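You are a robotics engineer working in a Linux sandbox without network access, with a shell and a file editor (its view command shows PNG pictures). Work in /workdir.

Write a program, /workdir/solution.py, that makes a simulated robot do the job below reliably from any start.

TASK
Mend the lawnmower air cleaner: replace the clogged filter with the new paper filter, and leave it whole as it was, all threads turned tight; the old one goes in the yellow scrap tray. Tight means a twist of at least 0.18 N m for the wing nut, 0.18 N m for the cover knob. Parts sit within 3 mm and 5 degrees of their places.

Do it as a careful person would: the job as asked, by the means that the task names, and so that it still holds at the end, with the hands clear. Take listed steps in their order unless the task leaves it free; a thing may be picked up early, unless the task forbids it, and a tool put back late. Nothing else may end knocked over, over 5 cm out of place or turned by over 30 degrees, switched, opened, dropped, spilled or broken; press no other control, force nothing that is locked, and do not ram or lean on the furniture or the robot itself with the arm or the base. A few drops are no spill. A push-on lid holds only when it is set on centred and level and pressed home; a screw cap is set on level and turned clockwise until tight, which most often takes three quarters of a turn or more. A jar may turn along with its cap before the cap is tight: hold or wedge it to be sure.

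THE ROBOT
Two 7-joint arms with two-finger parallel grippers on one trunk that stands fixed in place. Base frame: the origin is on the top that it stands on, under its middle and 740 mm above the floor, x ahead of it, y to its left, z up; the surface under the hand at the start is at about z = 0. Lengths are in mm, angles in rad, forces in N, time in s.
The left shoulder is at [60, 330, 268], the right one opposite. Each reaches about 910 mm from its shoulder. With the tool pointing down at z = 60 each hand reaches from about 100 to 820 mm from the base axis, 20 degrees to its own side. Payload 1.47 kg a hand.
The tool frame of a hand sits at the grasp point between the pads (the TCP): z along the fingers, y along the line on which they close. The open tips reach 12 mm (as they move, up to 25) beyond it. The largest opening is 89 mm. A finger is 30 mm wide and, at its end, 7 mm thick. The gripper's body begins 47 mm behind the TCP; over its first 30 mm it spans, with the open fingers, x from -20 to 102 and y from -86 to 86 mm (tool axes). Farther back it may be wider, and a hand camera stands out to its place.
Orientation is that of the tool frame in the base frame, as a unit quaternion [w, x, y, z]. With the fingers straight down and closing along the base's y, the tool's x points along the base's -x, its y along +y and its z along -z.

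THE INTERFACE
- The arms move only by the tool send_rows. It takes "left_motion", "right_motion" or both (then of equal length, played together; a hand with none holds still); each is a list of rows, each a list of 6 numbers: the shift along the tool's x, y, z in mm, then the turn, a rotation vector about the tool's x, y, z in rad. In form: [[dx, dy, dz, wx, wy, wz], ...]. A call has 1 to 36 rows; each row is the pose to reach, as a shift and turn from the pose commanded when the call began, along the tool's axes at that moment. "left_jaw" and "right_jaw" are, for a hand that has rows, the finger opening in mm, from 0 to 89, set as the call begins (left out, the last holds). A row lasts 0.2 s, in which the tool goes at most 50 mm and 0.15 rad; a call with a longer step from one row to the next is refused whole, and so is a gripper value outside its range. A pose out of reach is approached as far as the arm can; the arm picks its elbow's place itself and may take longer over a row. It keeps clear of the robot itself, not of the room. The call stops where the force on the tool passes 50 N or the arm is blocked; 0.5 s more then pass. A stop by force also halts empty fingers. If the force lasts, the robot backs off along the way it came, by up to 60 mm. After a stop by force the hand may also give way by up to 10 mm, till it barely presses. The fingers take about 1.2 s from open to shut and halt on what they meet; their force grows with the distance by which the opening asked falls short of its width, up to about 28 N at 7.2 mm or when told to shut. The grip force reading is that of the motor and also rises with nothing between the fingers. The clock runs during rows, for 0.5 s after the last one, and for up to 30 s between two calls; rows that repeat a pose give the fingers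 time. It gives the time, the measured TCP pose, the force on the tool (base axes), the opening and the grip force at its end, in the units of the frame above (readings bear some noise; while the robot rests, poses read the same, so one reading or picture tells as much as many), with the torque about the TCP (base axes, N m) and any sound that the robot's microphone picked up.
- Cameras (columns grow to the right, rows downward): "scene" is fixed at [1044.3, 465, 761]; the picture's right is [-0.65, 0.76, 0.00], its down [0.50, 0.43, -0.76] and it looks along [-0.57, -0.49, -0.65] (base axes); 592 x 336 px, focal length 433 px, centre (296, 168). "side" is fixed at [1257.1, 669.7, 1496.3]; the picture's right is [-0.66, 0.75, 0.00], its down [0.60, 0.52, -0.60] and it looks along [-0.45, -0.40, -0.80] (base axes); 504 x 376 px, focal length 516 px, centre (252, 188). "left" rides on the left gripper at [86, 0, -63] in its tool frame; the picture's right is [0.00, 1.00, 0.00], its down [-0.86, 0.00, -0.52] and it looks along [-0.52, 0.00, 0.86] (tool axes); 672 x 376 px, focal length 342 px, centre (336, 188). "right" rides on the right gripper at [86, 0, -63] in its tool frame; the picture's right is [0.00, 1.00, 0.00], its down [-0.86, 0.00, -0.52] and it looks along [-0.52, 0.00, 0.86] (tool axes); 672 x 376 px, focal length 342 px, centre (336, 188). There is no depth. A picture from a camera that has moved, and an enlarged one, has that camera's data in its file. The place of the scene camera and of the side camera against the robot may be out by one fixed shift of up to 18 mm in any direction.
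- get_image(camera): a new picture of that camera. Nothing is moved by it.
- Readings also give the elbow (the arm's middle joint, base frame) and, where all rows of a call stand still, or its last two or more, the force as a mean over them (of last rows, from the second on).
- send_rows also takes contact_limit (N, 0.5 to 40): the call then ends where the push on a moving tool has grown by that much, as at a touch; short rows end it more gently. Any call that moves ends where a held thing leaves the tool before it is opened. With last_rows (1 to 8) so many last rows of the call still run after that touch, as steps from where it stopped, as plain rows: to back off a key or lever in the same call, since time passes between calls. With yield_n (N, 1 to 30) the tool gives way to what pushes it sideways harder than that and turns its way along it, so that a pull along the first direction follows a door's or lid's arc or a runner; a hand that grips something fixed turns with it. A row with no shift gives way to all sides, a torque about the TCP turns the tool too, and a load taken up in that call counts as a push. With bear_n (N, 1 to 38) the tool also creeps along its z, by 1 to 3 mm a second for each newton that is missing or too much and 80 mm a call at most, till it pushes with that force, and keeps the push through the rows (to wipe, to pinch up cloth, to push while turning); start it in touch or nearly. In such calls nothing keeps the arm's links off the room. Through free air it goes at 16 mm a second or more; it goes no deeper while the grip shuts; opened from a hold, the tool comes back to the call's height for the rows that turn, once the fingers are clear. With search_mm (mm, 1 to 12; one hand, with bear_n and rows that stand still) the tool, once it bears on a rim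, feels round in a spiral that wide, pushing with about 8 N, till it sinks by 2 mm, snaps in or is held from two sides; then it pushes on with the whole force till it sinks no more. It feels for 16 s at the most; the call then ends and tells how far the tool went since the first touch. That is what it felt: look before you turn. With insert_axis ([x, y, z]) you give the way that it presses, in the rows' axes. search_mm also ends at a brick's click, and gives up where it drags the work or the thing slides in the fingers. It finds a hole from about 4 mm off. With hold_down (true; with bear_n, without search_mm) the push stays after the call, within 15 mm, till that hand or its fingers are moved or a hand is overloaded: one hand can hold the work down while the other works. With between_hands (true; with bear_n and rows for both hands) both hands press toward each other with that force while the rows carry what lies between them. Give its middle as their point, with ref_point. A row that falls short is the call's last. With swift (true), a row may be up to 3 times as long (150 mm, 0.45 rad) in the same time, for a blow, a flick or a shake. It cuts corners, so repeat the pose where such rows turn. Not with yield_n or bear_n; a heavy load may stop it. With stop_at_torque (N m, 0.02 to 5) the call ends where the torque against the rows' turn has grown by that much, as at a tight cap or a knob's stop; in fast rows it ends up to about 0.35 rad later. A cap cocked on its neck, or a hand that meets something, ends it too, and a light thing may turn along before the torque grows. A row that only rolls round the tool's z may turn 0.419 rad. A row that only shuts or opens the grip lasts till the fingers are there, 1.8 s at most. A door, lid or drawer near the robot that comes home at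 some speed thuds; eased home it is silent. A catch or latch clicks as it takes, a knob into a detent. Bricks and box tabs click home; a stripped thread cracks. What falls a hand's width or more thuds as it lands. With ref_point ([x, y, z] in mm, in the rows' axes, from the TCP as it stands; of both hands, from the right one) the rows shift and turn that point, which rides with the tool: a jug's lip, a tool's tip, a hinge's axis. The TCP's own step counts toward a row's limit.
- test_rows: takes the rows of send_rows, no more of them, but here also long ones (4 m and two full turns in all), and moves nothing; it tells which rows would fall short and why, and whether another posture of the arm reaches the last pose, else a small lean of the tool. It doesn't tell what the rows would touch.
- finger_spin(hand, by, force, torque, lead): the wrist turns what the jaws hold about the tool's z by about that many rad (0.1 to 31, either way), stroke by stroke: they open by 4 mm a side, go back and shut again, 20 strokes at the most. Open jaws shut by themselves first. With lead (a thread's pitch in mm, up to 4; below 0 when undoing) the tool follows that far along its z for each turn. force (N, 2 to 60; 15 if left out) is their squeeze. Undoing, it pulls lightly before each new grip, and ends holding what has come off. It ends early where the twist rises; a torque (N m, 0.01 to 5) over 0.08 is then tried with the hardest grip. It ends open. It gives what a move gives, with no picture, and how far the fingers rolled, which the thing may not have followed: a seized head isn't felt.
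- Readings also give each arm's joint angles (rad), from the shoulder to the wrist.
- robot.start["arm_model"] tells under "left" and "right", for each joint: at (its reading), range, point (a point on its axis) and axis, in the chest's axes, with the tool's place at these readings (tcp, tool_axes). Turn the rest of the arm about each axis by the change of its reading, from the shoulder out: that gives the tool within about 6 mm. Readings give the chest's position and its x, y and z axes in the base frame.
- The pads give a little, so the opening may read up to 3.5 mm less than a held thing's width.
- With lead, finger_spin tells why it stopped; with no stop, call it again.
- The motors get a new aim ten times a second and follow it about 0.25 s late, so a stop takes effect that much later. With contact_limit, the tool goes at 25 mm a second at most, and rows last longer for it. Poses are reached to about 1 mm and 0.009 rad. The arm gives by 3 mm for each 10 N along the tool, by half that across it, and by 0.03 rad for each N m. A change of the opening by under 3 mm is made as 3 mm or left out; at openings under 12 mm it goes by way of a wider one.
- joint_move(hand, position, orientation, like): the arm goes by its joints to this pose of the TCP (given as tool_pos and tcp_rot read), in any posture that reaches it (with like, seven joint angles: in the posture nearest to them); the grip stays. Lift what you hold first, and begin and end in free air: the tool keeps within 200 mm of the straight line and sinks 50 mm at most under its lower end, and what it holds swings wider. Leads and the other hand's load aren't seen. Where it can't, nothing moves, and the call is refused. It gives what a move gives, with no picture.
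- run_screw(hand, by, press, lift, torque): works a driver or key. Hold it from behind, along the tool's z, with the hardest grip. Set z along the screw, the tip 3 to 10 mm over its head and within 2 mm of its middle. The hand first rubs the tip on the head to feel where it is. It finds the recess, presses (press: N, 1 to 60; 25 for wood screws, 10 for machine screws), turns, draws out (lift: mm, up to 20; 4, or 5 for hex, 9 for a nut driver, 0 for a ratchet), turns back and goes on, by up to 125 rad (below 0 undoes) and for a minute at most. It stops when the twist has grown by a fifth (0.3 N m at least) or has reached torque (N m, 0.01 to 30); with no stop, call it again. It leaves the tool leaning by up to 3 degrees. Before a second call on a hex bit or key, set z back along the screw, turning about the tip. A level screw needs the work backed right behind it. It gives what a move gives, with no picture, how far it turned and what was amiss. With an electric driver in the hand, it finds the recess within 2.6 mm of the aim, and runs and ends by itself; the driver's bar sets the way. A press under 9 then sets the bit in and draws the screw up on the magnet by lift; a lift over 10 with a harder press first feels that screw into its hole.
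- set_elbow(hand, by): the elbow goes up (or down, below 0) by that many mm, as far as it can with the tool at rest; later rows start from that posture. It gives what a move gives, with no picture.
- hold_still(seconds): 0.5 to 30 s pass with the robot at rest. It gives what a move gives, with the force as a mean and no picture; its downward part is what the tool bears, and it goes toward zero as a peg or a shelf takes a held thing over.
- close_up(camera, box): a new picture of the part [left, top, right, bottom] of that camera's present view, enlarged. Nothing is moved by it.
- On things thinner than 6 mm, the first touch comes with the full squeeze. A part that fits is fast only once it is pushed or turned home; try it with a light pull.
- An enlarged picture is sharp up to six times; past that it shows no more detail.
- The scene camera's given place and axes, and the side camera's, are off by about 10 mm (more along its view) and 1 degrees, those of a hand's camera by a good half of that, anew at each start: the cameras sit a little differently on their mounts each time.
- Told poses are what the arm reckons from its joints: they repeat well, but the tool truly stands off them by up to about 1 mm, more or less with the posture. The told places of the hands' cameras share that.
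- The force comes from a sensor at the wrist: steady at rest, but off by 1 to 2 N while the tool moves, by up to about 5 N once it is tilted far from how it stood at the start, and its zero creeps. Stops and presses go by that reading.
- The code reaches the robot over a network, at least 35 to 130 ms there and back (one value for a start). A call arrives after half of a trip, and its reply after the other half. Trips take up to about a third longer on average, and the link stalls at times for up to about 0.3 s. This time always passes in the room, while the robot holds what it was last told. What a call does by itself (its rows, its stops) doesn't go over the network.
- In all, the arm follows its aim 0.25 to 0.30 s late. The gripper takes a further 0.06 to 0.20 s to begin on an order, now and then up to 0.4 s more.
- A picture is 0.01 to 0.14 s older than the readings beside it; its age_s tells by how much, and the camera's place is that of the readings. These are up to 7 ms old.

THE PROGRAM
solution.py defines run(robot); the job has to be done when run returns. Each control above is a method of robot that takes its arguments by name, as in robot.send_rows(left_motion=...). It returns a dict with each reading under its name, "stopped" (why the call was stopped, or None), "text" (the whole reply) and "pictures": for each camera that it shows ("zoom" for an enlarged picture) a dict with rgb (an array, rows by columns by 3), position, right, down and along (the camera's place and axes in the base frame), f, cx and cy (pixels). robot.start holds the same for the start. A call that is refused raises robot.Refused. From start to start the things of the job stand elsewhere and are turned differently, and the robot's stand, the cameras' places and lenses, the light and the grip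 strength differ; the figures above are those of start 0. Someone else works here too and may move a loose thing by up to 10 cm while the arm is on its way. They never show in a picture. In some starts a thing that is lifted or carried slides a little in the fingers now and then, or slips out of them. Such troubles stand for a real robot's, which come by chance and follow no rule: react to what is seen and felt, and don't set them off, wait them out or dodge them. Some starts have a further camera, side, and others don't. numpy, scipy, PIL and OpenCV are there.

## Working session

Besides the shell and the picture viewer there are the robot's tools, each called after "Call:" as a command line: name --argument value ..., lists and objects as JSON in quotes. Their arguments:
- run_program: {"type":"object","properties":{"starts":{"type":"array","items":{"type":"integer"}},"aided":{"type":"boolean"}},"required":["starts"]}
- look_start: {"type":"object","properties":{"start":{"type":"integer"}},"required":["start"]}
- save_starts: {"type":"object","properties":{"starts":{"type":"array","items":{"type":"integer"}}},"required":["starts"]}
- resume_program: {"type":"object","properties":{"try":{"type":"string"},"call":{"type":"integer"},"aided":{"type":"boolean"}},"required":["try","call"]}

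Start 0 reads:
time: 0.0
left_tool_pos: [356.1, 163.7, 457.2]
left_tcp_rot: [0.0, 0.0, 1.0, 0.0]
left_wrist_force: [-0.1, 0.0, 0.1]
left_ft_torque: [0.0, -0.02, 0.0]
left_gripper_width: 88.9
left_finger_force: 0.0
left_joint angles: [1.075, -0.412, -0.387, 1.738, -0.155, 1.785, -2.457]
left_elbow: [43.0, 402.9, 556.1]
right_tool_pos: [350.2, -174.6, 357.2]
right_tcp_rot: [-0.001, -0.001, 1.0, -0.002]
right_wrist_force: [0.1, 0.0, 0.0]
right_ft_torque: [-0.01, 0.01, 0.0]
right_gripper_width: 88.9
right_finger_force: 0.2
right_joint angles: [0.321, -0.499, 0.127, 2.135, 0.058, 1.506, -2.714]
right_elbow: [-32.0, -354.1, 550.2]
chest position: [0.1, -0.2, 268.1]
chest axes: [[1.0, 0.0, 0.0], [0.0, 1.0, 0.0], [0.0, 0.0, 1.0]]
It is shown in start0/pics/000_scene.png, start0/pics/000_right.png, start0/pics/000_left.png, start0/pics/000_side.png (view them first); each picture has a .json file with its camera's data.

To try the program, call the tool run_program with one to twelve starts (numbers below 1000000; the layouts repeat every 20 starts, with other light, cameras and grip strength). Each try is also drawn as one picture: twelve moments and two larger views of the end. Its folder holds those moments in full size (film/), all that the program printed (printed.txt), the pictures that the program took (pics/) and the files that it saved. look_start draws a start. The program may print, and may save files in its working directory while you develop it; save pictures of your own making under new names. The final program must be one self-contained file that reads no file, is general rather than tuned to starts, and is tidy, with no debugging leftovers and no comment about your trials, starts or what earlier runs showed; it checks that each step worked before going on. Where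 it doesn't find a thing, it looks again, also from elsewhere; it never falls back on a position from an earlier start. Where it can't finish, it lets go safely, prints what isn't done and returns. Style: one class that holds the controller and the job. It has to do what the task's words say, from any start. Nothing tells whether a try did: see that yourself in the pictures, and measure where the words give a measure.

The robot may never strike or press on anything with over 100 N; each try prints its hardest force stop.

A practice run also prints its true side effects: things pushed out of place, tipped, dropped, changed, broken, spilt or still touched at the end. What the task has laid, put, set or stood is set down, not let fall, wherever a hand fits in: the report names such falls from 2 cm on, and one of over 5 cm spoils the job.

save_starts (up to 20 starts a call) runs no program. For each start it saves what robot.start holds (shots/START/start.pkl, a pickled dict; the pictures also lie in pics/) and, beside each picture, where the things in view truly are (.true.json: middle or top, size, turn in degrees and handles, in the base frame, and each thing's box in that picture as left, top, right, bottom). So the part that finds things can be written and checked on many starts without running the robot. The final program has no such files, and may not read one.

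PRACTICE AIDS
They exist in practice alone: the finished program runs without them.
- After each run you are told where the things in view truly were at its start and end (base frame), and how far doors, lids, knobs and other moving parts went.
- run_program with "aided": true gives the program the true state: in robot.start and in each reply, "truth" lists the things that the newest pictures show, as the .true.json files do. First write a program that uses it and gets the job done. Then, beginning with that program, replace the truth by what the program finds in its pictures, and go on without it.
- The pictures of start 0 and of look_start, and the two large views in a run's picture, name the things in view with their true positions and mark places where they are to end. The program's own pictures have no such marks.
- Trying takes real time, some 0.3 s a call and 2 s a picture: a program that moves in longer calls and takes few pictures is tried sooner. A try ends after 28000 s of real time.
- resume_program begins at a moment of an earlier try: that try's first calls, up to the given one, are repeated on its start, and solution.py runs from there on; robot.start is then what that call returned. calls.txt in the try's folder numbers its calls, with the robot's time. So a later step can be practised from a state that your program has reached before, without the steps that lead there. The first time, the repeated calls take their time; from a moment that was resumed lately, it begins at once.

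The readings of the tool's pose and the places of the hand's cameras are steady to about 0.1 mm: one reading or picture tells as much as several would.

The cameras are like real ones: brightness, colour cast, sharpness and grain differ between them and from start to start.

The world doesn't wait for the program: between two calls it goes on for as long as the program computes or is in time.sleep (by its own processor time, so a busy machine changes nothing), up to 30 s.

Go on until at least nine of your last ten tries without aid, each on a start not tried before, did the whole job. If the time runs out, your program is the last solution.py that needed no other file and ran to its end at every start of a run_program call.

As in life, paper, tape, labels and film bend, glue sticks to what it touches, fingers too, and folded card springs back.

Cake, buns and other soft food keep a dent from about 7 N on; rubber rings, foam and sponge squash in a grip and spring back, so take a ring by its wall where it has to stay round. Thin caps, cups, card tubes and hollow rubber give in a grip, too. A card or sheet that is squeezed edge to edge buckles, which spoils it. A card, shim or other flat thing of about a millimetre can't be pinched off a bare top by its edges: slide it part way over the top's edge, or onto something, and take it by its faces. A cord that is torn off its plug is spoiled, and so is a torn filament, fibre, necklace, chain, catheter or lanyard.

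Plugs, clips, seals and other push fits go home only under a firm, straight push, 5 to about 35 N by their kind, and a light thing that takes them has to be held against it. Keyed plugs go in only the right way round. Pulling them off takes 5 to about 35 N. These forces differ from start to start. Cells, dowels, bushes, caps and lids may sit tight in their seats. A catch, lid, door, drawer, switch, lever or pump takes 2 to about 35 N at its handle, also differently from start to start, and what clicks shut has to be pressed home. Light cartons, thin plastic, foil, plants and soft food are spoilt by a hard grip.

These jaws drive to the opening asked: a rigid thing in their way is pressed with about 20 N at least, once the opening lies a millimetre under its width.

```bash
cd /workdir; ls -laR . | head -50; cat start0/pics/*.json; nproc; free -g; python3 -c "import cv2, scipy, numpy; print(cv2.__version__, scipy.__version__, numpy.__version__)"
```

```text
.:
total 16
drwxr-xr-x  4 agent agent 4096 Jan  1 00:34 .
drwxr-xr-x 22 root  root  4096 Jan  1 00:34 ..
drwxr-xr-x  2 agent agent 4096 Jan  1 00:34 pics
drwxr-xr-x  3 agent agent 4096 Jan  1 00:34 start0

./pics:
total 8
drwxr-xr-x 2 agent agent 4096 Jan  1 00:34 .
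drwxr-xr-x 4 agent agent 4096 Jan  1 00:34 ..

./start0:
total 12
drwxr-xr-x 3 agent agent 4096 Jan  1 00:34 .
drwxr-xr-x 4 agent agent 4096 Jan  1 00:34 ..
drwxr-xr-x 2 agent agent 4096 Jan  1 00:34 pics

./start0/pics:
total 1392
drwxr-xr-x 2 agent agent   4096 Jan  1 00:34 .
drwxr-xr-x 3 agent agent   4096 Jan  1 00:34 ..
-rw-r--r-- 1 agent agent    192 Jan  1  1970 000_left.json
-rw-r--r-- 1 agent agent 399192 Jan  1  1970 000_left.png
-rw-r--r-- 1 agent agent    195 Jan  1  1970 000_right.json
-rw-r--r-- 1 agent agent 335132 Jan  1  1970 000_right.png
-rw-r--r-- 1 agent agent    196 Jan  1  1970 000_scene.json
-rw-r--r-- 1 agent agent 303949 Jan  1  1970 000_scene.png
-rw-r--r-- 1 agent agent    195 Jan  1  1970 000_side.json
-rw-r--r-- 1 agent agent 352520 Jan  1  1970 000_side.png
{"position": [269.2, 163.5, 519.9], "right": [-0.0004, 1.0, 0.0009], "down": [0.8552, -0.0001, 0.5183], "along": [0.5183, 0.001, -0.8552], "f": 342.5, "cx": 336.0, "cy": 188.0, "age_s": 0.034}{"position": [264.6, -174.8, 420.4], "right": [-0.0025, 1.0, -0.0026], "down": [0.8567, 0.0036, 0.5159], "along": [0.5159, -0.0009, -0.8567], "f": 342.5, "cx": 336.0, "cy": 188.0, "age_s": 0.019}{"position": [1044.3, 465.0, 761.0], "right": [-0.6505, 0.7595, 0.0], "down": [0.4965, 0.4253, -0.7567], "along": [-0.5747, -0.4923, -0.6538], "f": 433.1, "cx": 296.0, "cy": 168.0, "age_s": 0.097}{"position": [1257.1, 669.7, 1496.3], "right": [-0.6579, 0.7531, 0.0], "down": [0.6002, 0.5244, -0.604], "along": [-0.4549, -0.3974, -0.797], "f": 516.5, "cx": 252.0, "cy": 188.0, "age_s": 0.097}2
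               total        used        free      shared  buff/cache   available
Mem:               3           0           3           0           0           3
Swap:              0           0           0
4.12.0 1.16.1 2.3.5
```

View /workdir/start0/pics/000_scene.png

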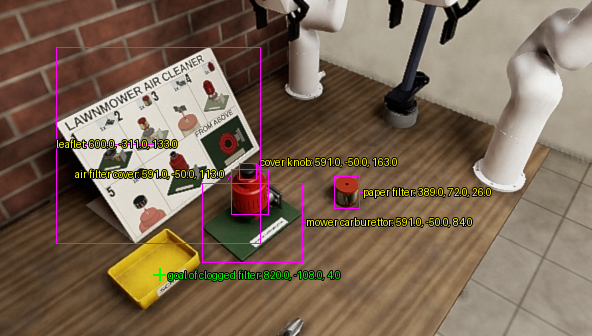

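View /workdir/start0/pics/000_right.png

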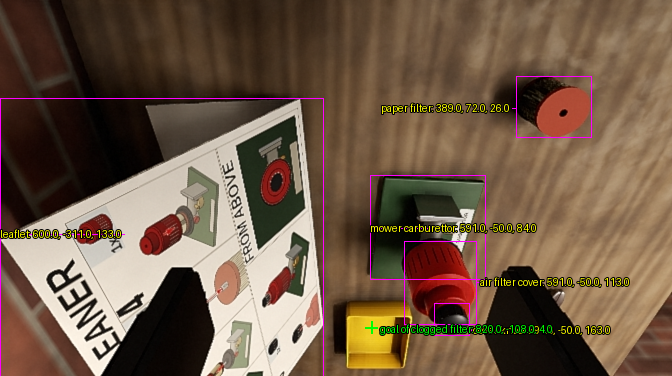

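View /workdir/start0/pics/000_left.png

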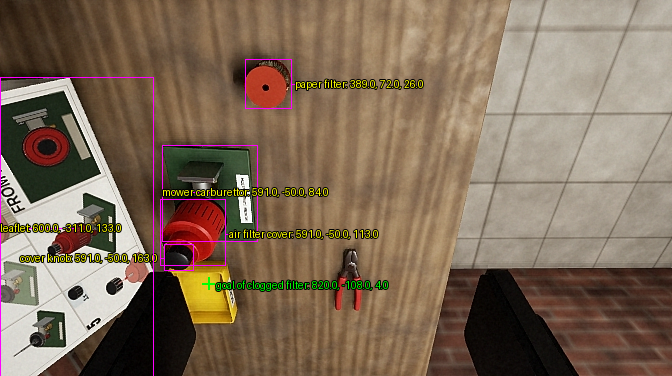

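View /workdir/start0/pics/000_side.png

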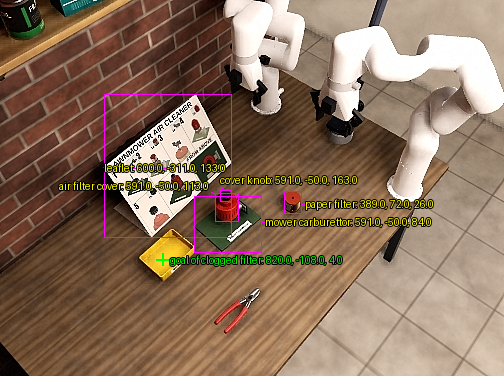

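Call:
save_starts --starts '[0,1,2,3,4,5,6,7,8,9,10,11,12,13,14,15,16,17,18,19]'

```text
shots/0: start.pkl, pics/000_scene.true.json, pics/000_right.true.json, pics/000_left.true.json, pics/000_side.true.json
shots/1: start.pkl, pics/000_scene.true.json, pics/000_right.true.json, pics/000_left.true.json, pics/000_side.true.json
shots/2: start.pkl, pics/000_scene.true.json, pics/000_right.true.json, pics/000_left.true.json, pics/000_side.true.json
shots/3: start.pkl, pics/000_scene.true.json, pics/000_right.true.json, pics/000_left.true.json, pics/000_side.true.json
shots/4: start.pkl, pics/000_scene.true.json, pics/000_right.true.json, pics/000_left.true.json, pics/000_side.true.json
shots/5: start.pkl, pics/000_scene.true.json, pics/000_right.true.json, pics/000_left.true.json, pics/000_side.true.json
shots/6: start.pkl, pics/000_scene.true.json, pics/000_right.true.json, pics/000_left.true.json, pics/000_side.true.json
shots/7: start.pkl, pics/000_scene.true.json, pics/000_right.true.json, pics/000_left.true.json, pics/000_side.true.json
shots/8: start.pkl, pics/000_scene.true.json, pics/000_right.true.json, pics/000_left.true.json, pics/000_side.true.json
shots/9: start.pkl, pics/000_scene.true.json, pics/000_right.true.json, pics/000_left.true.json, pics/000_side.true.json
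shots/10: start.pkl, pics/000_scene.true.json, pics/000_right.true.json, pics/000_left.true.json, pics/000_side.true.json
shots/11: start.pkl, pics/000_scene.true.json, pics/000_right.true.json, pics/000_left.true.json, pics/000_side.true.json
shots/12: start.pkl, pics/000_scene.true.json, pics/000_right.true.json, pics/000_left.true.json, pics/000_side.true.json
shots/13: start.pkl, pics/000_scene.true.json, pics/000_right.true.json, pics/000_left.true.json, pics/000_side.true.json
shots/14: start.pkl, pics/000_scene.true.json, pics/000_right.true.json, pics/000_left.true.json, pics/000_side.true.json
shots/15: start.pkl, pics/000_scene.true.json, pics/000_right.true.json, pics/000_left.true.json, pics/000_side.true.json
shots/16: start.pkl, pics/000_scene.true.json, pics/000_right.true.json, pics/000_left.true.json, pics/000_side.true.json
shots/17: start.pkl, pics/000_scene.true.json, pics/000_right.true.json, pics/000_left.true.json, pics/000_side.true.json
shots/18: start.pkl, pics/000_scene.true.json, pics/000_right.true.json, pics/000_left.true.json, pics/000_side.true.json
shots/19: start.pkl, pics/000_scene.true.json, pics/000_right.true.json, pics/000_left.true.json, pics/000_side.true.json
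```

```bash
cd /workdir; ls shots/0 shots/0/pics; for f in shots/0/pics/*.true.json; do echo $f; cat $f; echo; done; python3 -c "
import pickle
d=pickle.load(open('shots/0/start.pkl','rb'))
for k,v in d.items():
    if k=='pictures':
        for c,p in v.items(): print(c,{a:(b if a!='rgb' else b.shape) for a,b in p.items()})
    else: print(k,':',v)
"
```

```text
shots/0:
pics
start.pkl

shots/0/pics:
000_left.json
000_left.png
000_left.true.json
000_right.json
000_right.png
000_right.true.json
000_scene.json
000_scene.png
000_scene.true.json
000_side.json
000_side.png
000_side.true.json
shots/0/pics/000_left.true.json
{"time_s": 0.0, "things": [{"name": "mower carburettor", "centre": [591.0, -50.0, 84.0], "size": [190.0, 140.0, 168.0], "yaw": 177.0, "tilt": 0, "foot_top_z": [0.0, 168.0], "box": [162, 145, 257, 241]}, {"name": "paper filter", "centre": [389.0, 72.0, 26.0], "size": [56.0, 56.0, 52.0], "yaw": -1.0, "tilt": 0, "foot_top_z": [0.0, 52.0], "box": [245, 59, 291, 108]}, {"name": "air filter cover", "centre": [591.0, -50.0, 113.0], "size": [77.0, 77.0, 82.0], "yaw": 177.0, "tilt": 0, "foot_top_z": [72.0, 154.0], "box": [160, 199, 225, 265]}, {"name": "cover knob", "centre": [591.0, -50.0, 163.0], "size": [34.0, 34.0, 19.0], "yaw": 177.0, "tilt": 0, "foot_top_z": [154.0, 173.0], "box": [164, 244, 193, 270]}, {"name": "yellow scrap tray", "top": [820.0, -108.0, 4.0], "size": [136.0, 96.0], "yaw": 180.0}, {"name": "leaflet", "centre": [600.0, -311.0, 133.0], "size": [420.0, 193.0, 265.0], "yaw": -178.0, "tilt": 0, "foot_top_z": [0.0, 265.0], "box": [0, 77, 153, 376]}]}
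shots/0/pics/000_right.true.json
{"time_s": 0.0, "things": [{"name": "mower carburettor", "centre": [591.0, -50.0, 84.0], "size": [190.0, 140.0, 168.0], "yaw": 177.0, "tilt": 0, "foot_top_z": [0.0, 168.0], "box": [370, 175, 485, 279]}, {"name": "paper filter", "centre": [389.0, 72.0, 26.0], "size": [56.0, 56.0, 52.0], "yaw": -1.0, "tilt": 0, "foot_top_z": [0.0, 52.0], "box": [516, 76, 591, 137]}, {"name": "air filter cover", "centre": [591.0, -50.0, 113.0], "size": [77.0, 77.0, 82.0], "yaw": 177.0, "tilt": 0, "foot_top_z": [72.0, 154.0], "box": [404, 241, 476, 324]}, {"name": "cover knob", "centre": [591.0, -50.0, 163.0], "size": [34.0, 34.0, 19.0], "yaw": 177.0, "tilt": 0, "foot_top_z": [154.0, 173.0], "box": [434, 303, 469, 335]}, {"name": "yellow scrap tray", "top": [820.0, -108.0, 4.0], "size": [136.0, 96.0], "yaw": 180.0}, {"name": "leaflet", "centre": [600.0, -311.0, 133.0], "size": [420.0, 193.0, 265.0], "yaw": -178.0, "tilt": 0, "foot_top_z": [0.0, 265.0], "box": [0, 98, 323, 376]}]}
shots/0/pics/000_scene.true.json
{"time_s": 0.0, "things": [{"name": "mower carburettor", "centre": [591.0, -50.0, 84.0], "size": [190.0, 140.0, 168.0], "yaw": 177.0, "tilt": 0, "foot_top_z": [0.0, 168.0], "box": [202, 183, 302, 262]}, {"name": "paper filter", "centre": [389.0, 72.0, 26.0], "size": [56.0, 56.0, 52.0], "yaw": -1.0, "tilt": 0, "foot_top_z": [0.0, 52.0], "box": [334, 176, 359, 208]}, {"name": "air filter cover", "centre": [591.0, -50.0, 113.0], "size": [77.0, 77.0, 82.0], "yaw": 177.0, "tilt": 0, "foot_top_z": [72.0, 154.0], "box": [231, 169, 268, 214]}, {"name": "cover knob", "centre": [591.0, -50.0, 163.0], "size": [34.0, 34.0, 19.0], "yaw": 177.0, "tilt": 0, "foot_top_z": [154.0, 173.0], "box": [239, 163, 256, 179]}, {"name": "yellow scrap tray", "top": [820.0, -108.0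, 4.0], "size": [136.0, 96.0], "yaw": 180.0}, {"name": "leaflet", "centre": [600.0, -311.0, 133.0], "size": [420.0, 193.0, 265.0], "yaw": -178.0, "tilt": 0, "foot_top_z": [0.0, 265.0], "box": [56, 47, 260, 243]}]}
shots/0/pics/000_side.true.json
{"time_s": 0.0, "things": [{"name": "mower carburettor", "centre": [591.0, -50.0, 84.0], "size": [190.0, 140.0, 168.0], "yaw": 177.0, "tilt": 0, "foot_top_z": [0.0, 168.0], "box": [194, 196, 261, 252]}, {"name": "paper filter", "centre": [389.0, 72.0, 26.0], "size": [56.0, 56.0, 52.0], "yaw": -1.0, "tilt": 0, "foot_top_z": [0.0, 52.0], "box": [284, 191, 301, 213]}, {"name": "air filter cover", "centre": [591.0, -50.0, 113.0], "size": [77.0, 77.0, 82.0], "yaw": 177.0, "tilt": 0, "foot_top_z": [72.0, 154.0], "box": [215, 193, 238, 221]}, {"name": "cover knob", "centre": [591.0, -50.0, 163.0], "size": [34.0, 34.0, 19.0], "yaw": 177.0, "tilt": 0, "foot_top_z": [154.0, 173.0], "box": [220, 190, 231, 201]}, {"name": "yellow scrap tray", "top": [820.0, -108.0, 4.0], "size": [136.0, 96.0], "yaw": 180.0}, {"name": "leaflet", "centre": [600.0, -311.0, 133.0], "size": [420.0, 193.0, 265.0], "yaw": -178.0, "tilt": 0, "foot_top_z": [0.0, 265.0], "box": [104, 94, 231, 237]}]}
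stopped : None
text : time: 0.0
left_tool_pos: [356.1, 163.7, 457.2]
left_tcp_rot: [0.0, 0.0, 1.0, 0.0]
left_wrist_force: [-0.1, 0.0, 0.1]
left_ft_torque: [0.0, -0.02, 0.0]
left_gripper_width: 88.9
left_finger_force: 0.0
left_joint angles: [1.075, -0.412, -0.387, 1.738, -0.155, 1.785, -2.457]
left_elbow: [43.0, 402.9, 556.1]
right_tool_pos: [350.2, -174.6, 357.2]
right_tcp_rot: [-0.001, -0.001, 1.0, -0.002]
right_wrist_force: [0.1, 0.0, 0.0]
right_ft_torque: [-0.01, 0.01, 0.0]
right_gripper_width: 88.9
right_finger_force: 0.2
right_joint angles: [0.321, -0.499, 0.127, 2.135, 0.058, 1.506, -2.714]
right_elbow: [-32.0, -354.1, 550.2]
chest position: [0.1, -0.2, 268.1]
chest axes: [[1.0, 0.0, 0.0], [0.0, 1.0, 0.0], [0.0, 0.0, 1.0]]
time : 0.0
left_tool_pos : [356.1, 163.7, 457.2]
left_tcp_rot : [0.0, 0.0, 1.0, 0.0]
left_wrist_force : [-0.1, 0.0, 0.1]
left_ft_torque : [0.0, -0.02, 0.0]
left_gripper_width : 88.9
left_finger_force : 0.0
left_joint angles : [1.075, -0.412, -0.387, 1.738, -0.155, 1.785, -2.457]
left_elbow : [43.0, 402.9, 556.1]
right_tool_pos : [350.2, -174.6, 357.2]
right_tcp_rot : [-0.001, -0.001, 1.0, -0.002]
right_wrist_force : [0.1, 0.0, 0.0]
right_ft_torque : [-0.01, 0.01, 0.0]
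right_gripper_width : 88.9
right_finger_force : 0.2
right_joint angles : [0.321, -0.499, 0.127, 2.135, 0.058, 1.506, -2.714]
right_elbow : [-32.0, -354.1, 550.2]
chest position : [0.1, -0.2, 268.1]
chest axes : [[1.0, 0.0, 0.0], [0.0, 1.0, 0.0], [0.0, 0.0, 1.0]]
scene {'position': array([1044.3,  465. ,  761. ]), 'right': array([-0.6505,  0.7595,  0.    ]), 'down': array([ 0.4965,  0.4253, -0.7567]), 'along': array([-0.5747, -0.4923, -0.6538]), 'f': 433.1, 'cx': 296.0, 'cy': 168.0, 'age_s': 0.097, 'rgb': (336, 592, 3)}
right {'position': array([ 264.6, -174.8,  420.4]), 'right': array([-0.0025,  1.    , -0.0026]), 'down': array([0.8567, 0.0036, 0.5159]), 'along': array([ 0.5159, -0.0009, -0.8567]), 'f': 342.5, 'cx': 336.0, 'cy': 188.0, 'age_s': 0.019, 'rgb': (376, 672, 3)}
left {'position': array([269.2, 163.5, 519.9]), 'right': array([-4.e-04,  1.e+00,  9.e-04]), 'down': array([ 8.552e-01, -1.000e-04,  5.183e-01]), 'along': array([ 0.5183,  0.001 , -0.8552]), 'f': 342.5, 'cx': 336.0, 'cy': 188.0, 'age_s': 0.034, 'rgb': (376, 672, 3)}
side {'position': array([1257.1,  669.7, 1496.3]), 'right': array([-0.6579,  0.7531,  0.    ]), 'down': array([ 0.6002,  0.5244, -0.604 ]), 'along': array([-0.4549, -0.3974, -0.797 ]), 'f': 516.5, 'cx': 252.0, 'cy': 188.0, 'age_s': 0.097, 'rgb': (376, 504, 3)}
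arm_model : {'left': {'at': [1.07512, -0.41225, -0.38711, 1.73748, -0.15551, 1.78547, -2.45742], 'range': [[-3.05433, 3.05433], [-2.02458, 2.05949], [-3.05433, 3.05433], [-0.05236, 3.15905], [-3.05433, 3.05433], [-1.65806, 3.10669], [-3.05433, 3.05433]], 'point': [[60.0, 330.0, 0.0], [60.0, 330.0, 0.0], [4.2, 433.3, 268.5], [42.8, 403.5, 288.0], [297.0, 211.7, 436.0], [297.0, 211.7, 436.0], [355.9, 163.6, 339.0]], 'axis': [[0.0, 0.0, -1.0], [0.8797, 0.4756, 0.0], [0.1905, -0.3524, -0.9163], [0.65, 0.7447, -0.1513], [-0.757, 0.6174, -0.2138], [0.632, 0.775, 0.0001], [-0.0007, 0.0005, 1.0]], 'slides': [False, False, False, False, False, False, False], 'tcp': [356.0, 163.5, 189.3], 'tool_axes': [[-1.0, 0.0, -0.0007], [0.0, 1.0, -0.0005], [0.0007, -0.0005, -1.0]]}, 'right': {'at': [0.32166, -0.50004, 0.12671, 2.13506, 0.05829, 1.50692, -2.71469], 'range': [[-3.05433, 3.05433], [-2.02458, 2.05949], [-3.05433, 3.05433], [-0.05236, 3.15905], [-3.05433, 3.05433], [-1.65806, 3.10669], [-3.05433, 3.05433]], 'point': [[60.0, -330.0, 0.0], [60.0, -330.0, 0.0], [-73.3, -374.4, 257.2], [-32.0, -353.7, 282.1], [281.6, -205.1, 336.2], [281.6, -205.1, 336.2], [350.5, -173.8, 238.9]], 'axis': [[0.0, 0.0, 1.0], [-0.3161, 0.9487, 0.0], [-0.4548, -0.1515, 0.8776], [-0.4188, 0.906, -0.0606], [0.9074, 0.4149, -0.0675], [-0.416, 0.9094, -0.0025], [-0.0023, -0.0038, -1.0]], 'slides': [False, False, False, False, False, False, False], 'tcp': [350.1, -174.4, 89.1], 'tool_axes': [[-1.0, -0.0022, 0.0023], [-0.0022, 1.0, -0.0038], [-0.0023, -0.0038, -1.0]]}}
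```

```bash
cd /workdir; cat > survey.py <<'E'
import json,glob,pickle
for s in range(20):
    d=pickle.load(open(f'shots/{s}/start.pkl','rb'))
    th={}
    seen={}
    for f in glob.glob(f'shots/{s}/pics/*.true.json'):
        for t in json.load(open(f))['things']:
            th[t['name']]=t; seen.setdefault(t['name'],[]).append(f.split('_')[-1][:2])
    print('==',s,'L',d['left_tool_pos'],'R',d['right_tool_pos'],'chest',d['chest position'], 'scene',d['pictures']['scene']['position'],d['pictures']['scene']['f'],list(d['pictures']),d['pictures']['left']['f'],d['pictures']['right']['f'])
    for n,t in th.items():
        print('   ',n,t.get('centre',t.get('top')),t['size'],t['yaw'],t.get('foot_top_z'),seen[n])
E
python3 survey.py
python3 - <<'E'
from PIL import Image
for cam,w,h in (('scene',592,336),('left',672,376),('right',672,376)):
  for k in range(2):
    im=Image.new('RGB',(w*3,h*4))
    for i in range(10):
        s=k*10+i
        im.paste(Image.open(f'shots/{s}/pics/000_{cam}.png'),((i%3)*w,(i//3)*h))
    im.save(f'm_{cam}{k}.png')
E
```

```text
== 0 L [356.1, 163.7, 457.2] R [350.2, -174.6, 357.2] chest [0.1, -0.2, 268.1] scene [1044.3  465.   761. ] 433.1 ['scene', 'right', 'left', 'side'] 342.5 342.5
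    mower carburettor [591.0, -50.0, 84.0] [190.0, 140.0, 168.0] 177.0 [0.0, 168.0] ['si', 'sc', 'ri', 'le']
    paper filter [389.0, 72.0, 26.0] [56.0, 56.0, 52.0] -1.0 [0.0, 52.0] ['si', 'sc', 'ri', 'le']
    air filter cover [591.0, -50.0, 113.0] [77.0, 77.0, 82.0] 177.0 [72.0, 154.0] ['si', 'sc', 'ri', 'le']
    cover knob [591.0, -50.0, 163.0] [34.0, 34.0, 19.0] 177.0 [154.0, 173.0] ['si', 'sc', 'ri', 'le']
    yellow scrap tray [820.0, -108.0, 4.0] [136.0, 96.0] 180.0 None ['si', 'sc', 'ri', 'le']
    leaflet [600.0, -311.0, 133.0] [420.0, 193.0, 265.0] -178.0 [0.0, 265.0] ['si', 'sc', 'ri', 'le']
== 1 L [344.7, 186.1, 454.2] R [383.7, -78.4, 419.8] chest [0.0, -0.1, 267.9] scene [ 213.2 -587.5  665.4] 390.0 ['scene', 'right', 'left', 'side'] 342.5 342.5
    mower carburettor [357.0, 60.0, 84.0] [190.0, 140.0, 168.0] -88.0 [0.0, 168.0] ['si', 'sc', 'ri', 'le']
    paper filter [386.0, -177.0, 26.0] [56.0, 56.0, 52.0] -145.0 [0.0, 52.0] ['si', 'sc', 'ri', 'le']
    air filter cover [357.0, 60.0, 113.0] [77.0, 77.0, 82.0] -88.0 [72.0, 154.0] ['si', 'sc', 'ri', 'le']
    cover knob [357.0, 60.0, 163.0] [34.0, 34.0, 19.0] -88.0 [154.0, 173.0] ['si', 'sc', 'ri', 'le']
    yellow scrap tray [458.0, 270.0, 4.0] [136.0, 96.0] -90.0 None ['si', 'sc', 'ri', 'le']
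== 2 L [314.6, 234.2, 435.2] R [377.6, -104.3, 408.9] chest [-0.1, 0.0, 267.9] scene [-312.1  162.7  869. ] 461.6 ['scene', 'right', 'left', 'side'] 342.5 342.5
    mower carburettor [151.0, 113.0, 84.0] [190.0, 140.0, 168.0] -151.0 [0.0, 168.0] ['si', 'sc', 'ri', 'le']
    paper filter [235.0, -147.0, 26.0] [56.0, 56.0, 52.0] 63.0 [0.0, 52.0] ['si', 'sc', 'ri', 'le']
    air filter cover [151.0, 113.0, 113.0] [77.0, 77.0, 82.0] -151.0 [72.0, 154.0] ['si', 'sc', 'ri', 'le']
    cover knob [151.0, 113.0, 163.0] [34.0, 34.0, 19.0] -151.0 [154.0, 173.0] ['si', 'sc', 'ri', 'le']
    yellow scrap tray [301.0, -21.0, 18.0] [150.0, 110.0, 35.0] -38.0 [0.0, 35.0] ['si', 'si', 'sc', 'sc', 'ri', 'ri', 'le', 'le']
    leaflet [537.0, -75.0, 133.0] [420.0, 193.0, 265.0] -137.0 [0.0, 265.0] ['si', 'sc', 'ri', 'le']
== 3 L [347.5, 180.4, 392.2] R [367.7, -135.0, 425.0] chest [-0.1, 0.0, 267.9] scene [164.7 706.1 671.9] 459.0 ['scene', 'right', 'left', 'side'] 342.5 342.5
    mower carburettor [427.0, 38.0, 84.0] [190.0, 140.0, 168.0] -110.0 [0.0, 168.0] ['si', 'sc', 'ri', 'le']
    paper filter [487.0, -269.0, 26.0] [56.0, 56.0, 52.0] -158.0 [0.0, 52.0] ['si', 'sc', 'ri', 'le']
    air filter cover [427.0, 38.0, 113.0] [77.0, 77.0, 82.0] -110.0 [72.0, 154.0] ['si', 'sc', 'ri', 'le']
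    cover knob [427.0, 38.0, 163.0] [34.0, 34.0, 19.0] -110.0 [154.0, 173.0] ['si', 'sc', 'ri', 'le']
    yellow scrap tray [458.0, 270.0, 18.0] [150.0, 110.0, 35.0] -90.0 [0.0, 35.0] ['si', 'si', 'sc', 'sc', 'ri', 'ri', 'le', 'le']
    pliers [148.0, 250.0, 8.0] [173.0, 40.0, 16.0] -92.0 [-2.0, 17.0] ['si', 'sc', 'ri', 'le']
== 4 L [383.7, 78.9, 412.5] R [321.6, -223.4, 389.2] chest [0.1, 0.0, 268.0] scene [-100.1 -380.1  907.8] 461.6 ['scene', 'right', 'left', 'side'] 342.5 342.5
    mower carburettor [213.0, -43.0, 84.0] [190.0, 140.0, 168.0] -93.0 [0.0, 168.0] ['si', 'sc', 'ri', 'le']
    paper filter [316.0, -229.0, 26.0] [56.0, 56.0, 52.0] -40.0 [0.0, 52.0] ['si', 'sc', 'ri', 'le']
    air filter cover [213.0, -43.0, 113.0] [77.0, 77.0, 82.0] -93.0 [72.0, 154.0] ['si', 'sc', 'ri', 'le']
    cover knob [213.0, -43.0, 163.0] [34.0, 34.0, 19.0] -93.0 [154.0, 173.0] ['si', 'sc', 'ri', 'le']
    yellow scrap tray [358.0, 170.0, 18.0] [150.0, 110.0, 35.0] -90.0 [0.0, 35.0] ['si', 'si', 'sc', 'sc', 'ri', 'ri', 'le', 'le']
    leaflet [560.0, 113.0, 133.0] [420.0, 193.0, 265.0] -93.0 [0.0, 265.0] ['si', 'sc', 'ri', 'le']
== 5 L [361.2, 151.4, 386.3] R [356.1, -162.6, 451.3] chest [0.0, 0.0, 267.8] scene [1252.6  208.8  761.1] 358.0 ['scene', 'right', 'left', 'side'] 342.5 342.5
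    mower carburettor [605.0, -64.0, 84.0] [190.0, 140.0, 168.0] -160.0 [0.0, 168.0] ['si', 'sc', 'ri', 'le']
    paper filter [408.0, 71.0, 26.0] [56.0, 56.0, 52.0] 61.0 [0.0, 52.0] ['si', 'sc', 'ri', 'le']
    air filter cover [605.0, -64.0, 113.0] [77.0, 77.0, 82.0] -160.0 [72.0, 154.0] ['si', 'sc', 'ri', 'le']
    cover knob [605.0, -64.0, 163.0] [34.0, 34.0, 19.0] -160.0 [154.0, 173.0] ['si', 'sc', 'ri', 'le']
    yellow scrap tray [820.0, -108.0, 4.0] [136.0, 96.0] 180.0 None ['si', 'sc', 'ri', 'le']
== 6 L [335.0, 202.8, 355.5] R [359.6, -154.9, 374.2] chest [-0.0, -0.0, 268.1] scene [1096.3  352.9  815.9] 403.0 ['scene', 'right', 'left', 'side'] 342.5 342.5
    mower carburettor [612.0, 73.0, 84.0] [190.0, 140.0, 168.0] 180.0 [0.0, 168.0] ['si', 'sc', 'ri', 'le']
    paper filter [444.0, 65.0, 26.0] [56.0, 56.0, 52.0] -142.0 [0.0, 52.0] ['si', 'sc', 'ri', 'le']
    air filter cover [612.0, 73.0, 113.0] [77.0, 77.0, 82.0] 180.0 [72.0, 154.0] ['si', 'sc', 'ri', 'le']
    cover knob [612.0, 73.0, 163.0] [34.0, 34.0, 19.0] 180.0 [154.0, 173.0] ['si', 'sc', 'ri', 'le']
    yellow scrap tray [820.0, -108.0, 4.0] [136.0, 96.0] 180.0 None ['si', 'sc', 'ri', 'le']
    leaflet [560.0, -316.0, 133.0] [420.0, 193.0, 265.0] -172.0 [0.0, 265.0] ['si', 'sc', 'ri', 'le']
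== 7 L [352.6, 169.7, 439.2] R [363.1, -146.5, 447.8] chest [-0.0, 0.0, 267.9] scene [ -58.2 -305.9  847.6] 436.3 ['scene', 'right', 'left', 'side'] 342.5 342.5
    mower carburettor [332.0, -43.0, 84.0] [190.0, 140.0, 168.0] -97.0 [0.0, 168.0] ['si', 'sc', 'ri', 'le']
    paper filter [400.0, -203.0, 26.0] [56.0, 56.0, 52.0] -2.0 [0.0, 52.0] ['si', 'sc', 'ri', 'le']
    air filter cover [332.0, -43.0, 113.0] [77.0, 77.0, 82.0] -97.0 [72.0, 154.0] ['si', 'sc', 'ri', 'le']
    cover knob [332.0, -43.0, 163.0] [34.0, 34.0, 19.0] -97.0 [154.0, 173.0] ['si', 'sc', 'ri', 'le']
    yellow scrap tray [458.0, 270.0, 4.0] [136.0, 96.0] -90.0 None ['si', 'sc', 'ri', 'le']
== 8 L [371.3, 124.9, 382.8] R [348.0, -179.6, 352.9] chest [0.1, 0.2, 268.1] scene [-901.7 -124.5 1177.8] 461.6 ['scene', 'right', 'left', 'side'] 342.5 342.5
    mower carburettor [337.0, -6.0, 84.0] [190.0, 140.0, 168.0] -144.0 [0.0, 168.0] ['si', 'sc', 'ri', 'le']
    paper filter [189.0, -177.0, 26.0] [56.0, 56.0, 52.0] -164.0 [0.0, 52.0] ['si', 'sc', 'ri', 'le']
    air filter cover [337.0, -6.0, 113.0] [77.0, 77.0, 82.0] -144.0 [72.0, 154.0] ['si', 'sc', 'ri', 'le']
    cover knob [337.0, -6.0, 163.0] [34.0, 34.0, 19.0] -144.0 [154.0, 173.0] ['si', 'sc', 'ri', 'le']
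    yellow scrap tray [515.0, 150.0, 18.0] [150.0, 110.0, 35.0] -135.0 [0.0, 35.0] ['si', 'si', 'sc', 'sc', 'ri', 'ri', 'le', 'le']
    leaflet [586.0, -74.0, 133.0] [420.0, 193.0, 265.0] -138.0 [0.0, 265.0] ['si', 'sc', 'ri', 'le']
== 9 L [381.1, 88.5, 432.6] R [354.6, -166.6, 351.1] chest [0.1, -0.0, 268.0] scene [-103.  -349.6  860.7] 440.3 ['scene', 'right', 'left', 'side'] 342.5 342.5
    mower carburettor [248.0, -37.0, 84.0] [190.0, 140.0, 168.0] -100.0 [0.0, 168.0] ['si', 'sc', 'ri', 'le']
    paper filter [359.0, -242.0, 26.0] [56.0, 56.0, 52.0] 120.0 [0.0, 52.0] ['si', 'sc', 'ri', 'le']
    air filter cover [248.0, -37.0, 113.0] [77.0, 77.0, 82.0] -100.0 [72.0, 154.0] ['si', 'sc', 'ri', 'le']
    cover knob [248.0, -37.0, 163.0] [34.0, 34.0, 19.0] -100.0 [154.0, 173.0] ['si', 'sc', 'ri', 'le']
    yellow scrap tray [358.0, 170.0, 18.0] [150.0, 110.0, 35.0] -90.0 [0.0, 35.0] ['si', 'si', 'sc', 'sc', 'ri', 'ri', 'le', 'le']
    leaflet [555.0, -86.0, 133.0] [420.0, 193.0, 265.0] -92.0 [0.0, 265.0] ['si', 'sc', 'ri', 'le']
== 10 L [376.6, 106.5, 378.0] R [333.3, -205.1, 397.0] chest [-0.1, -0.1, 268.0] scene [-110.8 -466.8  858. ] 461.6 ['scene', 'right', 'left', 'side'] 342.5 342.5
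    mower carburettor [182.0, -15.0, 84.0] [190.0, 140.0, 168.0] -77.0 [0.0, 168.0] ['si', 'sc', 'ri', 'le']
    paper filter [349.0, -254.0, 26.0] [56.0, 56.0, 52.0] -169.0 [0.0, 52.0] ['si', 'sc', 'ri', 'le']
    air filter cover [182.0, -15.0, 113.0] [77.0, 77.0, 82.0] -77.0 [72.0, 154.0] ['si', 'sc', 'ri', 'le']
    cover knob [182.0, -15.0, 163.0] [34.0, 34.0, 19.0] -77.0 [154.0, 173.0] ['si', 'sc', 'ri', 'le']
    yellow scrap tray [358.0, 170.0, 18.0] [150.0, 110.0, 35.0] -90.0 [0.0, 35.0] ['si', 'si', 'sc', 'sc', 'ri', 'ri', 'le', 'le']
    leaflet [563.0, 83.0, 133.0] [420.0, 193.0, 265.0] -87.0 [0.0, 265.0] ['si', 'sc', 'ri', 'le']
== 11 L [390.7, 5.3, 384.8] R [374.4, -431.7, 400.8] chest [0.1, 0.2, 268.0] scene [ -61.6  655.7 1192.8] 432.1 ['scene', 'right', 'left', 'side'] 342.5 342.5
    mower carburettor [153.0, -97.0, 84.0] [190.0, 140.0, 168.0] -105.0 [0.0, 168.0] ['si', 'sc', 'ri', 'le']
    paper filter [283.0, -300.0, 26.0] [56.0, 56.0, 52.0] 61.0 [0.0, 52.0] ['si', 'sc', 'ri', 'le']
    air filter cover [153.0, -97.0, 113.0] [77.0, 77.0, 82.0] -105.0 [72.0, 154.0] ['si', 'sc', 'ri', 'le']
    cover knob [153.0, -97.0, 163.0] [34.0, 34.0, 19.0] -105.0 [154.0, 173.0] ['si', 'sc', 'ri', 'le']
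    yellow scrap tray [258.0, 220.0, 4.0] [136.0, 96.0] -90.0 None ['si', 'sc', 'ri', 'le']
    leaflet [485.0, 45.0, 133.0] [420.0, 193.0, 265.0] -97.0 [0.0, 265.0] ['si', 'sc', 'ri', 'le']
== 12 L [372.1, 123.6, 445.3] R [364.1, -143.3, 398.8] chest [-0.0, 0.0, 268.0] scene [-314.4 -165.   718. ] 450.3 ['scene', 'right', 'left', 'side'] 342.5 342.5
    mower carburettor [228.0, 14.0, 84.0] [190.0, 140.0, 168.0] -164.0 [0.0, 168.0] ['si', 'sc', 'ri', 'le']
    paper filter [248.0, -196.0, 26.0] [56.0, 56.0, 52.0] -171.0 [0.0, 52.0] ['si', 'sc', 'ri', 'le']
    air filter cover [228.0, 14.0, 113.0] [77.0, 77.0, 82.0] -164.0 [72.0, 154.0] ['si', 'sc', 'ri', 'le']
    cover knob [228.0, 14.0, 163.0] [34.0, 34.0, 19.0] -164.0 [154.0, 173.0] ['si', 'sc', 'ri', 'le']
    yellow scrap tray [515.0, 150.0, 4.0] [136.0, 96.0] -135.0 None ['si', 'sc', 'ri', 'le']
    leaflet [627.0, -33.0, 133.0] [420.0, 193.0, 265.0] -130.0 [0.0, 265.0] ['si', 'sc', 'ri', 'le']
== 13 L [381.1, 93.8, 368.5] R [305.3, -245.7, 407.0] chest [-0.1, -0.1, 268.0] scene [ 278.  -694.6  617.2] 364.0 ['scene', 'right', 'left', 'side'] 342.5 342.5
    mower carburettor [188.0, -48.0, 84.0] [190.0, 140.0, 168.0] -90.0 [0.0, 168.0] ['si', 'sc', 'ri', 'le']
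    paper filter [191.0, -267.0, 26.0] [56.0, 56.0, 52.0] 30.0 [0.0, 52.0] ['si', 'sc', 'ri', 'le']
    air filter cover [188.0, -48.0, 113.0] [77.0, 77.0, 82.0] -90.0 [72.0, 154.0] ['si', 'sc', 'ri', 'le']
    cover knob [188.0, -48.0, 163.0] [34.0, 34.0, 19.0] -90.0 [154.0, 173.0] ['si', 'sc', 'ri', 'le']
    yellow scrap tray [208.0, 220.0, 18.0] [150.0, 110.0, 35.0] -90.0 [0.0, 35.0] ['si', 'si', 'sc', 'sc', 'ri', 'ri', 'le', 'le']
    leaflet [453.0, 74.0, 133.0] [420.0, 193.0, 265.0] -89.0 [0.0, 265.0] ['si', 'sc', 'ri', 'le']
== 14 L [328.6, 213.4, 357.1] R [377.1, -106.5, 401.2] chest [-0.0, 0.0, 268.0] scene [-175.1 -309.2  828.4] 374.9 ['scene', 'right', 'left', 'side'] 342.5 342.5
    mower carburettor [198.0, 15.0, 84.0] [190.0, 140.0, 168.0] -101.0 [0.0, 168.0] ['si', 'sc', 'ri', 'le']
    paper filter [169.0, -169.0, 26.0] [56.0, 56.0, 52.0] -51.0 [0.0, 52.0] ['si', 'sc', 'ri', 'le']
    air filter cover [198.0, 15.0, 113.0] [77.0, 77.0, 82.0] -101.0 [72.0, 154.0] ['si', 'sc', 'ri', 'le']
    cover knob [198.0, 15.0, 163.0] [34.0, 34.0, 19.0] -101.0 [154.0, 173.0] ['si', 'sc', 'ri', 'le']
    yellow scrap tray [258.0, 220.0, 18.0] [150.0, 110.0, 35.0] -90.0 [0.0, 35.0] ['si', 'si', 'sc', 'sc', 'ri', 'ri', 'le', 'le']
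    leaflet [504.0, 34.0, 133.0] [420.0, 193.0, 265.0] -89.0 [0.0, 265.0] ['si', 'sc', 'ri', 'le']
== 15 L [360.4, 154.0, 439.9] R [376.2, -108.3, 380.2] chest [-0.0, -0.0, 267.8] scene [-247.3  -55.1  832. ] 461.6 ['scene', 'right', 'left', 'side'] 342.5 342.5
    mower carburettor [301.0, 45.0, 84.0] [190.0, 140.0, 168.0] -149.0 [0.0, 168.0] ['si', 'sc', 'ri', 'le']
    paper filter [222.0, -199.0, 26.0] [56.0, 56.0, 52.0] -179.0 [0.0, 52.0] ['si', 'sc', 'ri', 'le']
    air filter cover [301.0, 45.0, 113.0] [77.0, 77.0, 82.0] -149.0 [72.0, 154.0] ['si', 'sc', 'ri', 'le']
    cover knob [301.0, 45.0, 163.0] [34.0, 34.0, 19.0] -149.0 [154.0, 173.0] ['si', 'sc', 'ri', 'le']
    yellow scrap tray [515.0, 150.0, 4.0] [136.0, 96.0] -135.0 None ['si', 'sc', 'ri', 'le']
    leaflet [592.0, -81.0, 133.0] [420.0, 193.0, 265.0] -140.0 [0.0, 265.0] ['si', 'sc', 'ri', 'le']
== 16 L [343.7, 186.9, 407.3] R [378.3, -99.8, 444.4] chest [0.0, -0.2, 267.9] scene [-245.4   90.8  839.7] 461.6 ['scene', 'right', 'left', 'side'] 342.5 342.5
    mower carburettor [207.0, 41.0, 84.0] [190.0, 140.0, 168.0] -180.0 [0.0, 168.0] ['si', 'sc', 'ri', 'le']
    paper filter [260.0, -195.0, 26.0] [56.0, 56.0, 52.0] -152.0 [0.0, 52.0] ['si', 'sc', 'ri', 'le']
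    air filter cover [207.0, 41.0, 113.0] [77.0, 77.0, 82.0] -180.0 [72.0, 154.0] ['si', 'sc', 'ri', 'le']
    cover knob [207.0, 41.0, 163.0] [34.0, 34.0, 19.0] -180.0 [154.0, 173.0] ['si', 'sc', 'ri', 'le']
    yellow scrap tray [515.0, 150.0, 18.0] [150.0, 110.0, 35.0] -135.0 [0.0, 35.0] ['si', 'si', 'sc', 'sc', 'ri', 'ri', 'le', 'le']
    leaflet [564.0, -156.0, 133.0] [420.0, 193.0, 265.0] -135.0 [0.0, 265.0] ['si', 'sc', 'ri', 'le']
    pliers [282.0, 355.0, 8.0] [173.0, 40.0, 16.0] -137.0 [-2.0, 17.0] ['si', 'sc', 'ri', 'le']
== 17 L [369.9, 126.7, 437.9] R [341.4, -192.0, 377.5] chest [0.1, -0.1, 268.1] scene [-182.  -343.5  804.4] 461.6 ['scene', 'right', 'left', 'side'] 342.5 342.5
    mower carburettor [240.0, -51.0, 84.0] [190.0, 140.0, 168.0] -101.0 [0.0, 168.0] ['si', 'sc', 'ri', 'le']
    paper filter [388.0, -162.0, 26.0] [56.0, 56.0, 52.0] -119.0 [0.0, 52.0] ['si', 'sc', 'ri', 'le']
    air filter cover [240.0, -51.0, 113.0] [77.0, 77.0, 82.0] -101.0 [72.0, 154.0] ['si', 'sc', 'ri', 'le']
    cover knob [240.0, -51.0, 163.0] [34.0, 34.0, 19.0] -101.0 [154.0, 173.0] ['si', 'sc', 'ri', 'le']
    yellow scrap tray [358.0, 170.0, 18.0] [150.0, 110.0, 35.0] -90.0 [0.0, 35.0] ['si', 'si', 'sc', 'sc', 'ri', 'ri', 'le', 'le']
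    leaflet [595.0, -64.0, 133.0] [420.0, 193.0, 265.0] -93.0 [0.0, 265.0] ['si', 'sc', 'ri', 'le']
== 18 L [360.4, 153.6, 442.2] R [350.2, -174.7, 440.3] chest [0.0, 0.1, 268.1] scene [-285.5  377.5  678.3] 461.6 ['scene', 'right', 'left', 'side'] 342.5 342.5
    mower carburettor [218.0, -23.0, 84.0] [190.0, 140.0, 168.0] -90.0 [0.0, 168.0] ['si', 'sc', 'ri', 'le']
    paper filter [267.0, -190.0, 26.0] [56.0, 56.0, 52.0] 154.0 [0.0, 52.0] ['si', 'sc', 'ri', 'le']
    air filter cover [218.0, -23.0, 113.0] [77.0, 77.0, 82.0] -90.0 [72.0, 154.0] ['si', 'sc', 'ri', 'le']
    cover knob [218.0, -23.0, 163.0] [34.0, 34.0, 19.0] -90.0 [154.0, 173.0] ['si', 'sc', 'ri', 'le']
    yellow scrap tray [358.0, 170.0, 18.0] [150.0, 110.0, 35.0] -90.0 [0.0, 35.0] ['si', 'si', 'sc', 'sc', 'ri', 'ri', 'le', 'le']
    leaflet [554.0, 15.0, 133.0] [420.0, 193.0, 265.0] -83.0 [0.0, 265.0] ['si', 'sc', 'ri', 'le']
== 19 L [352.6, 170.5, 361.0] R [360.6, -152.6, 388.6] chest [-0.2, -0.1, 268.1] scene [-331.5  -95.2  690.5] 449.7 ['scene', 'right', 'left', 'side'] 342.5 342.5
    mower carburettor [260.0, 61.0, 84.0] [190.0, 140.0, 168.0] -88.0 [0.0, 168.0] ['si', 'sc', 'ri', 'le']
    paper filter [203.0, -181.0, 26.0] [56.0, 56.0, 52.0] -144.0 [0.0, 52.0] ['si', 'sc', 'ri', 'le']
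    air filter cover [260.0, 61.0, 113.0] [77.0, 77.0, 82.0] -88.0 [72.0, 154.0] ['si', 'sc', 'ri', 'le']
    cover knob [260.0, 61.0, 163.0] [34.0, 34.0, 19.0] -88.0 [154.0, 173.0] ['si', 'sc', 'ri', 'le']
    yellow scrap tray [515.0, 150.0, 18.0] [150.0, 110.0, 35.0] -135.0 [0.0, 35.0] ['si', 'si', 'sc', 'sc', 'ri', 'ri', 'le', 'le']
    leaflet [574.0, -105.0, 133.0] [420.0, 193.0, 265.0] -130.0 [0.0, 265.0] ['si', 'sc', 'ri', 'le']
    pliers [282.0, 355.0, 8.0] [173.0, 40.0, 16.0] -137.0 [-2.0, 17.0] ['si', 'sc', 'ri', 'le']
```

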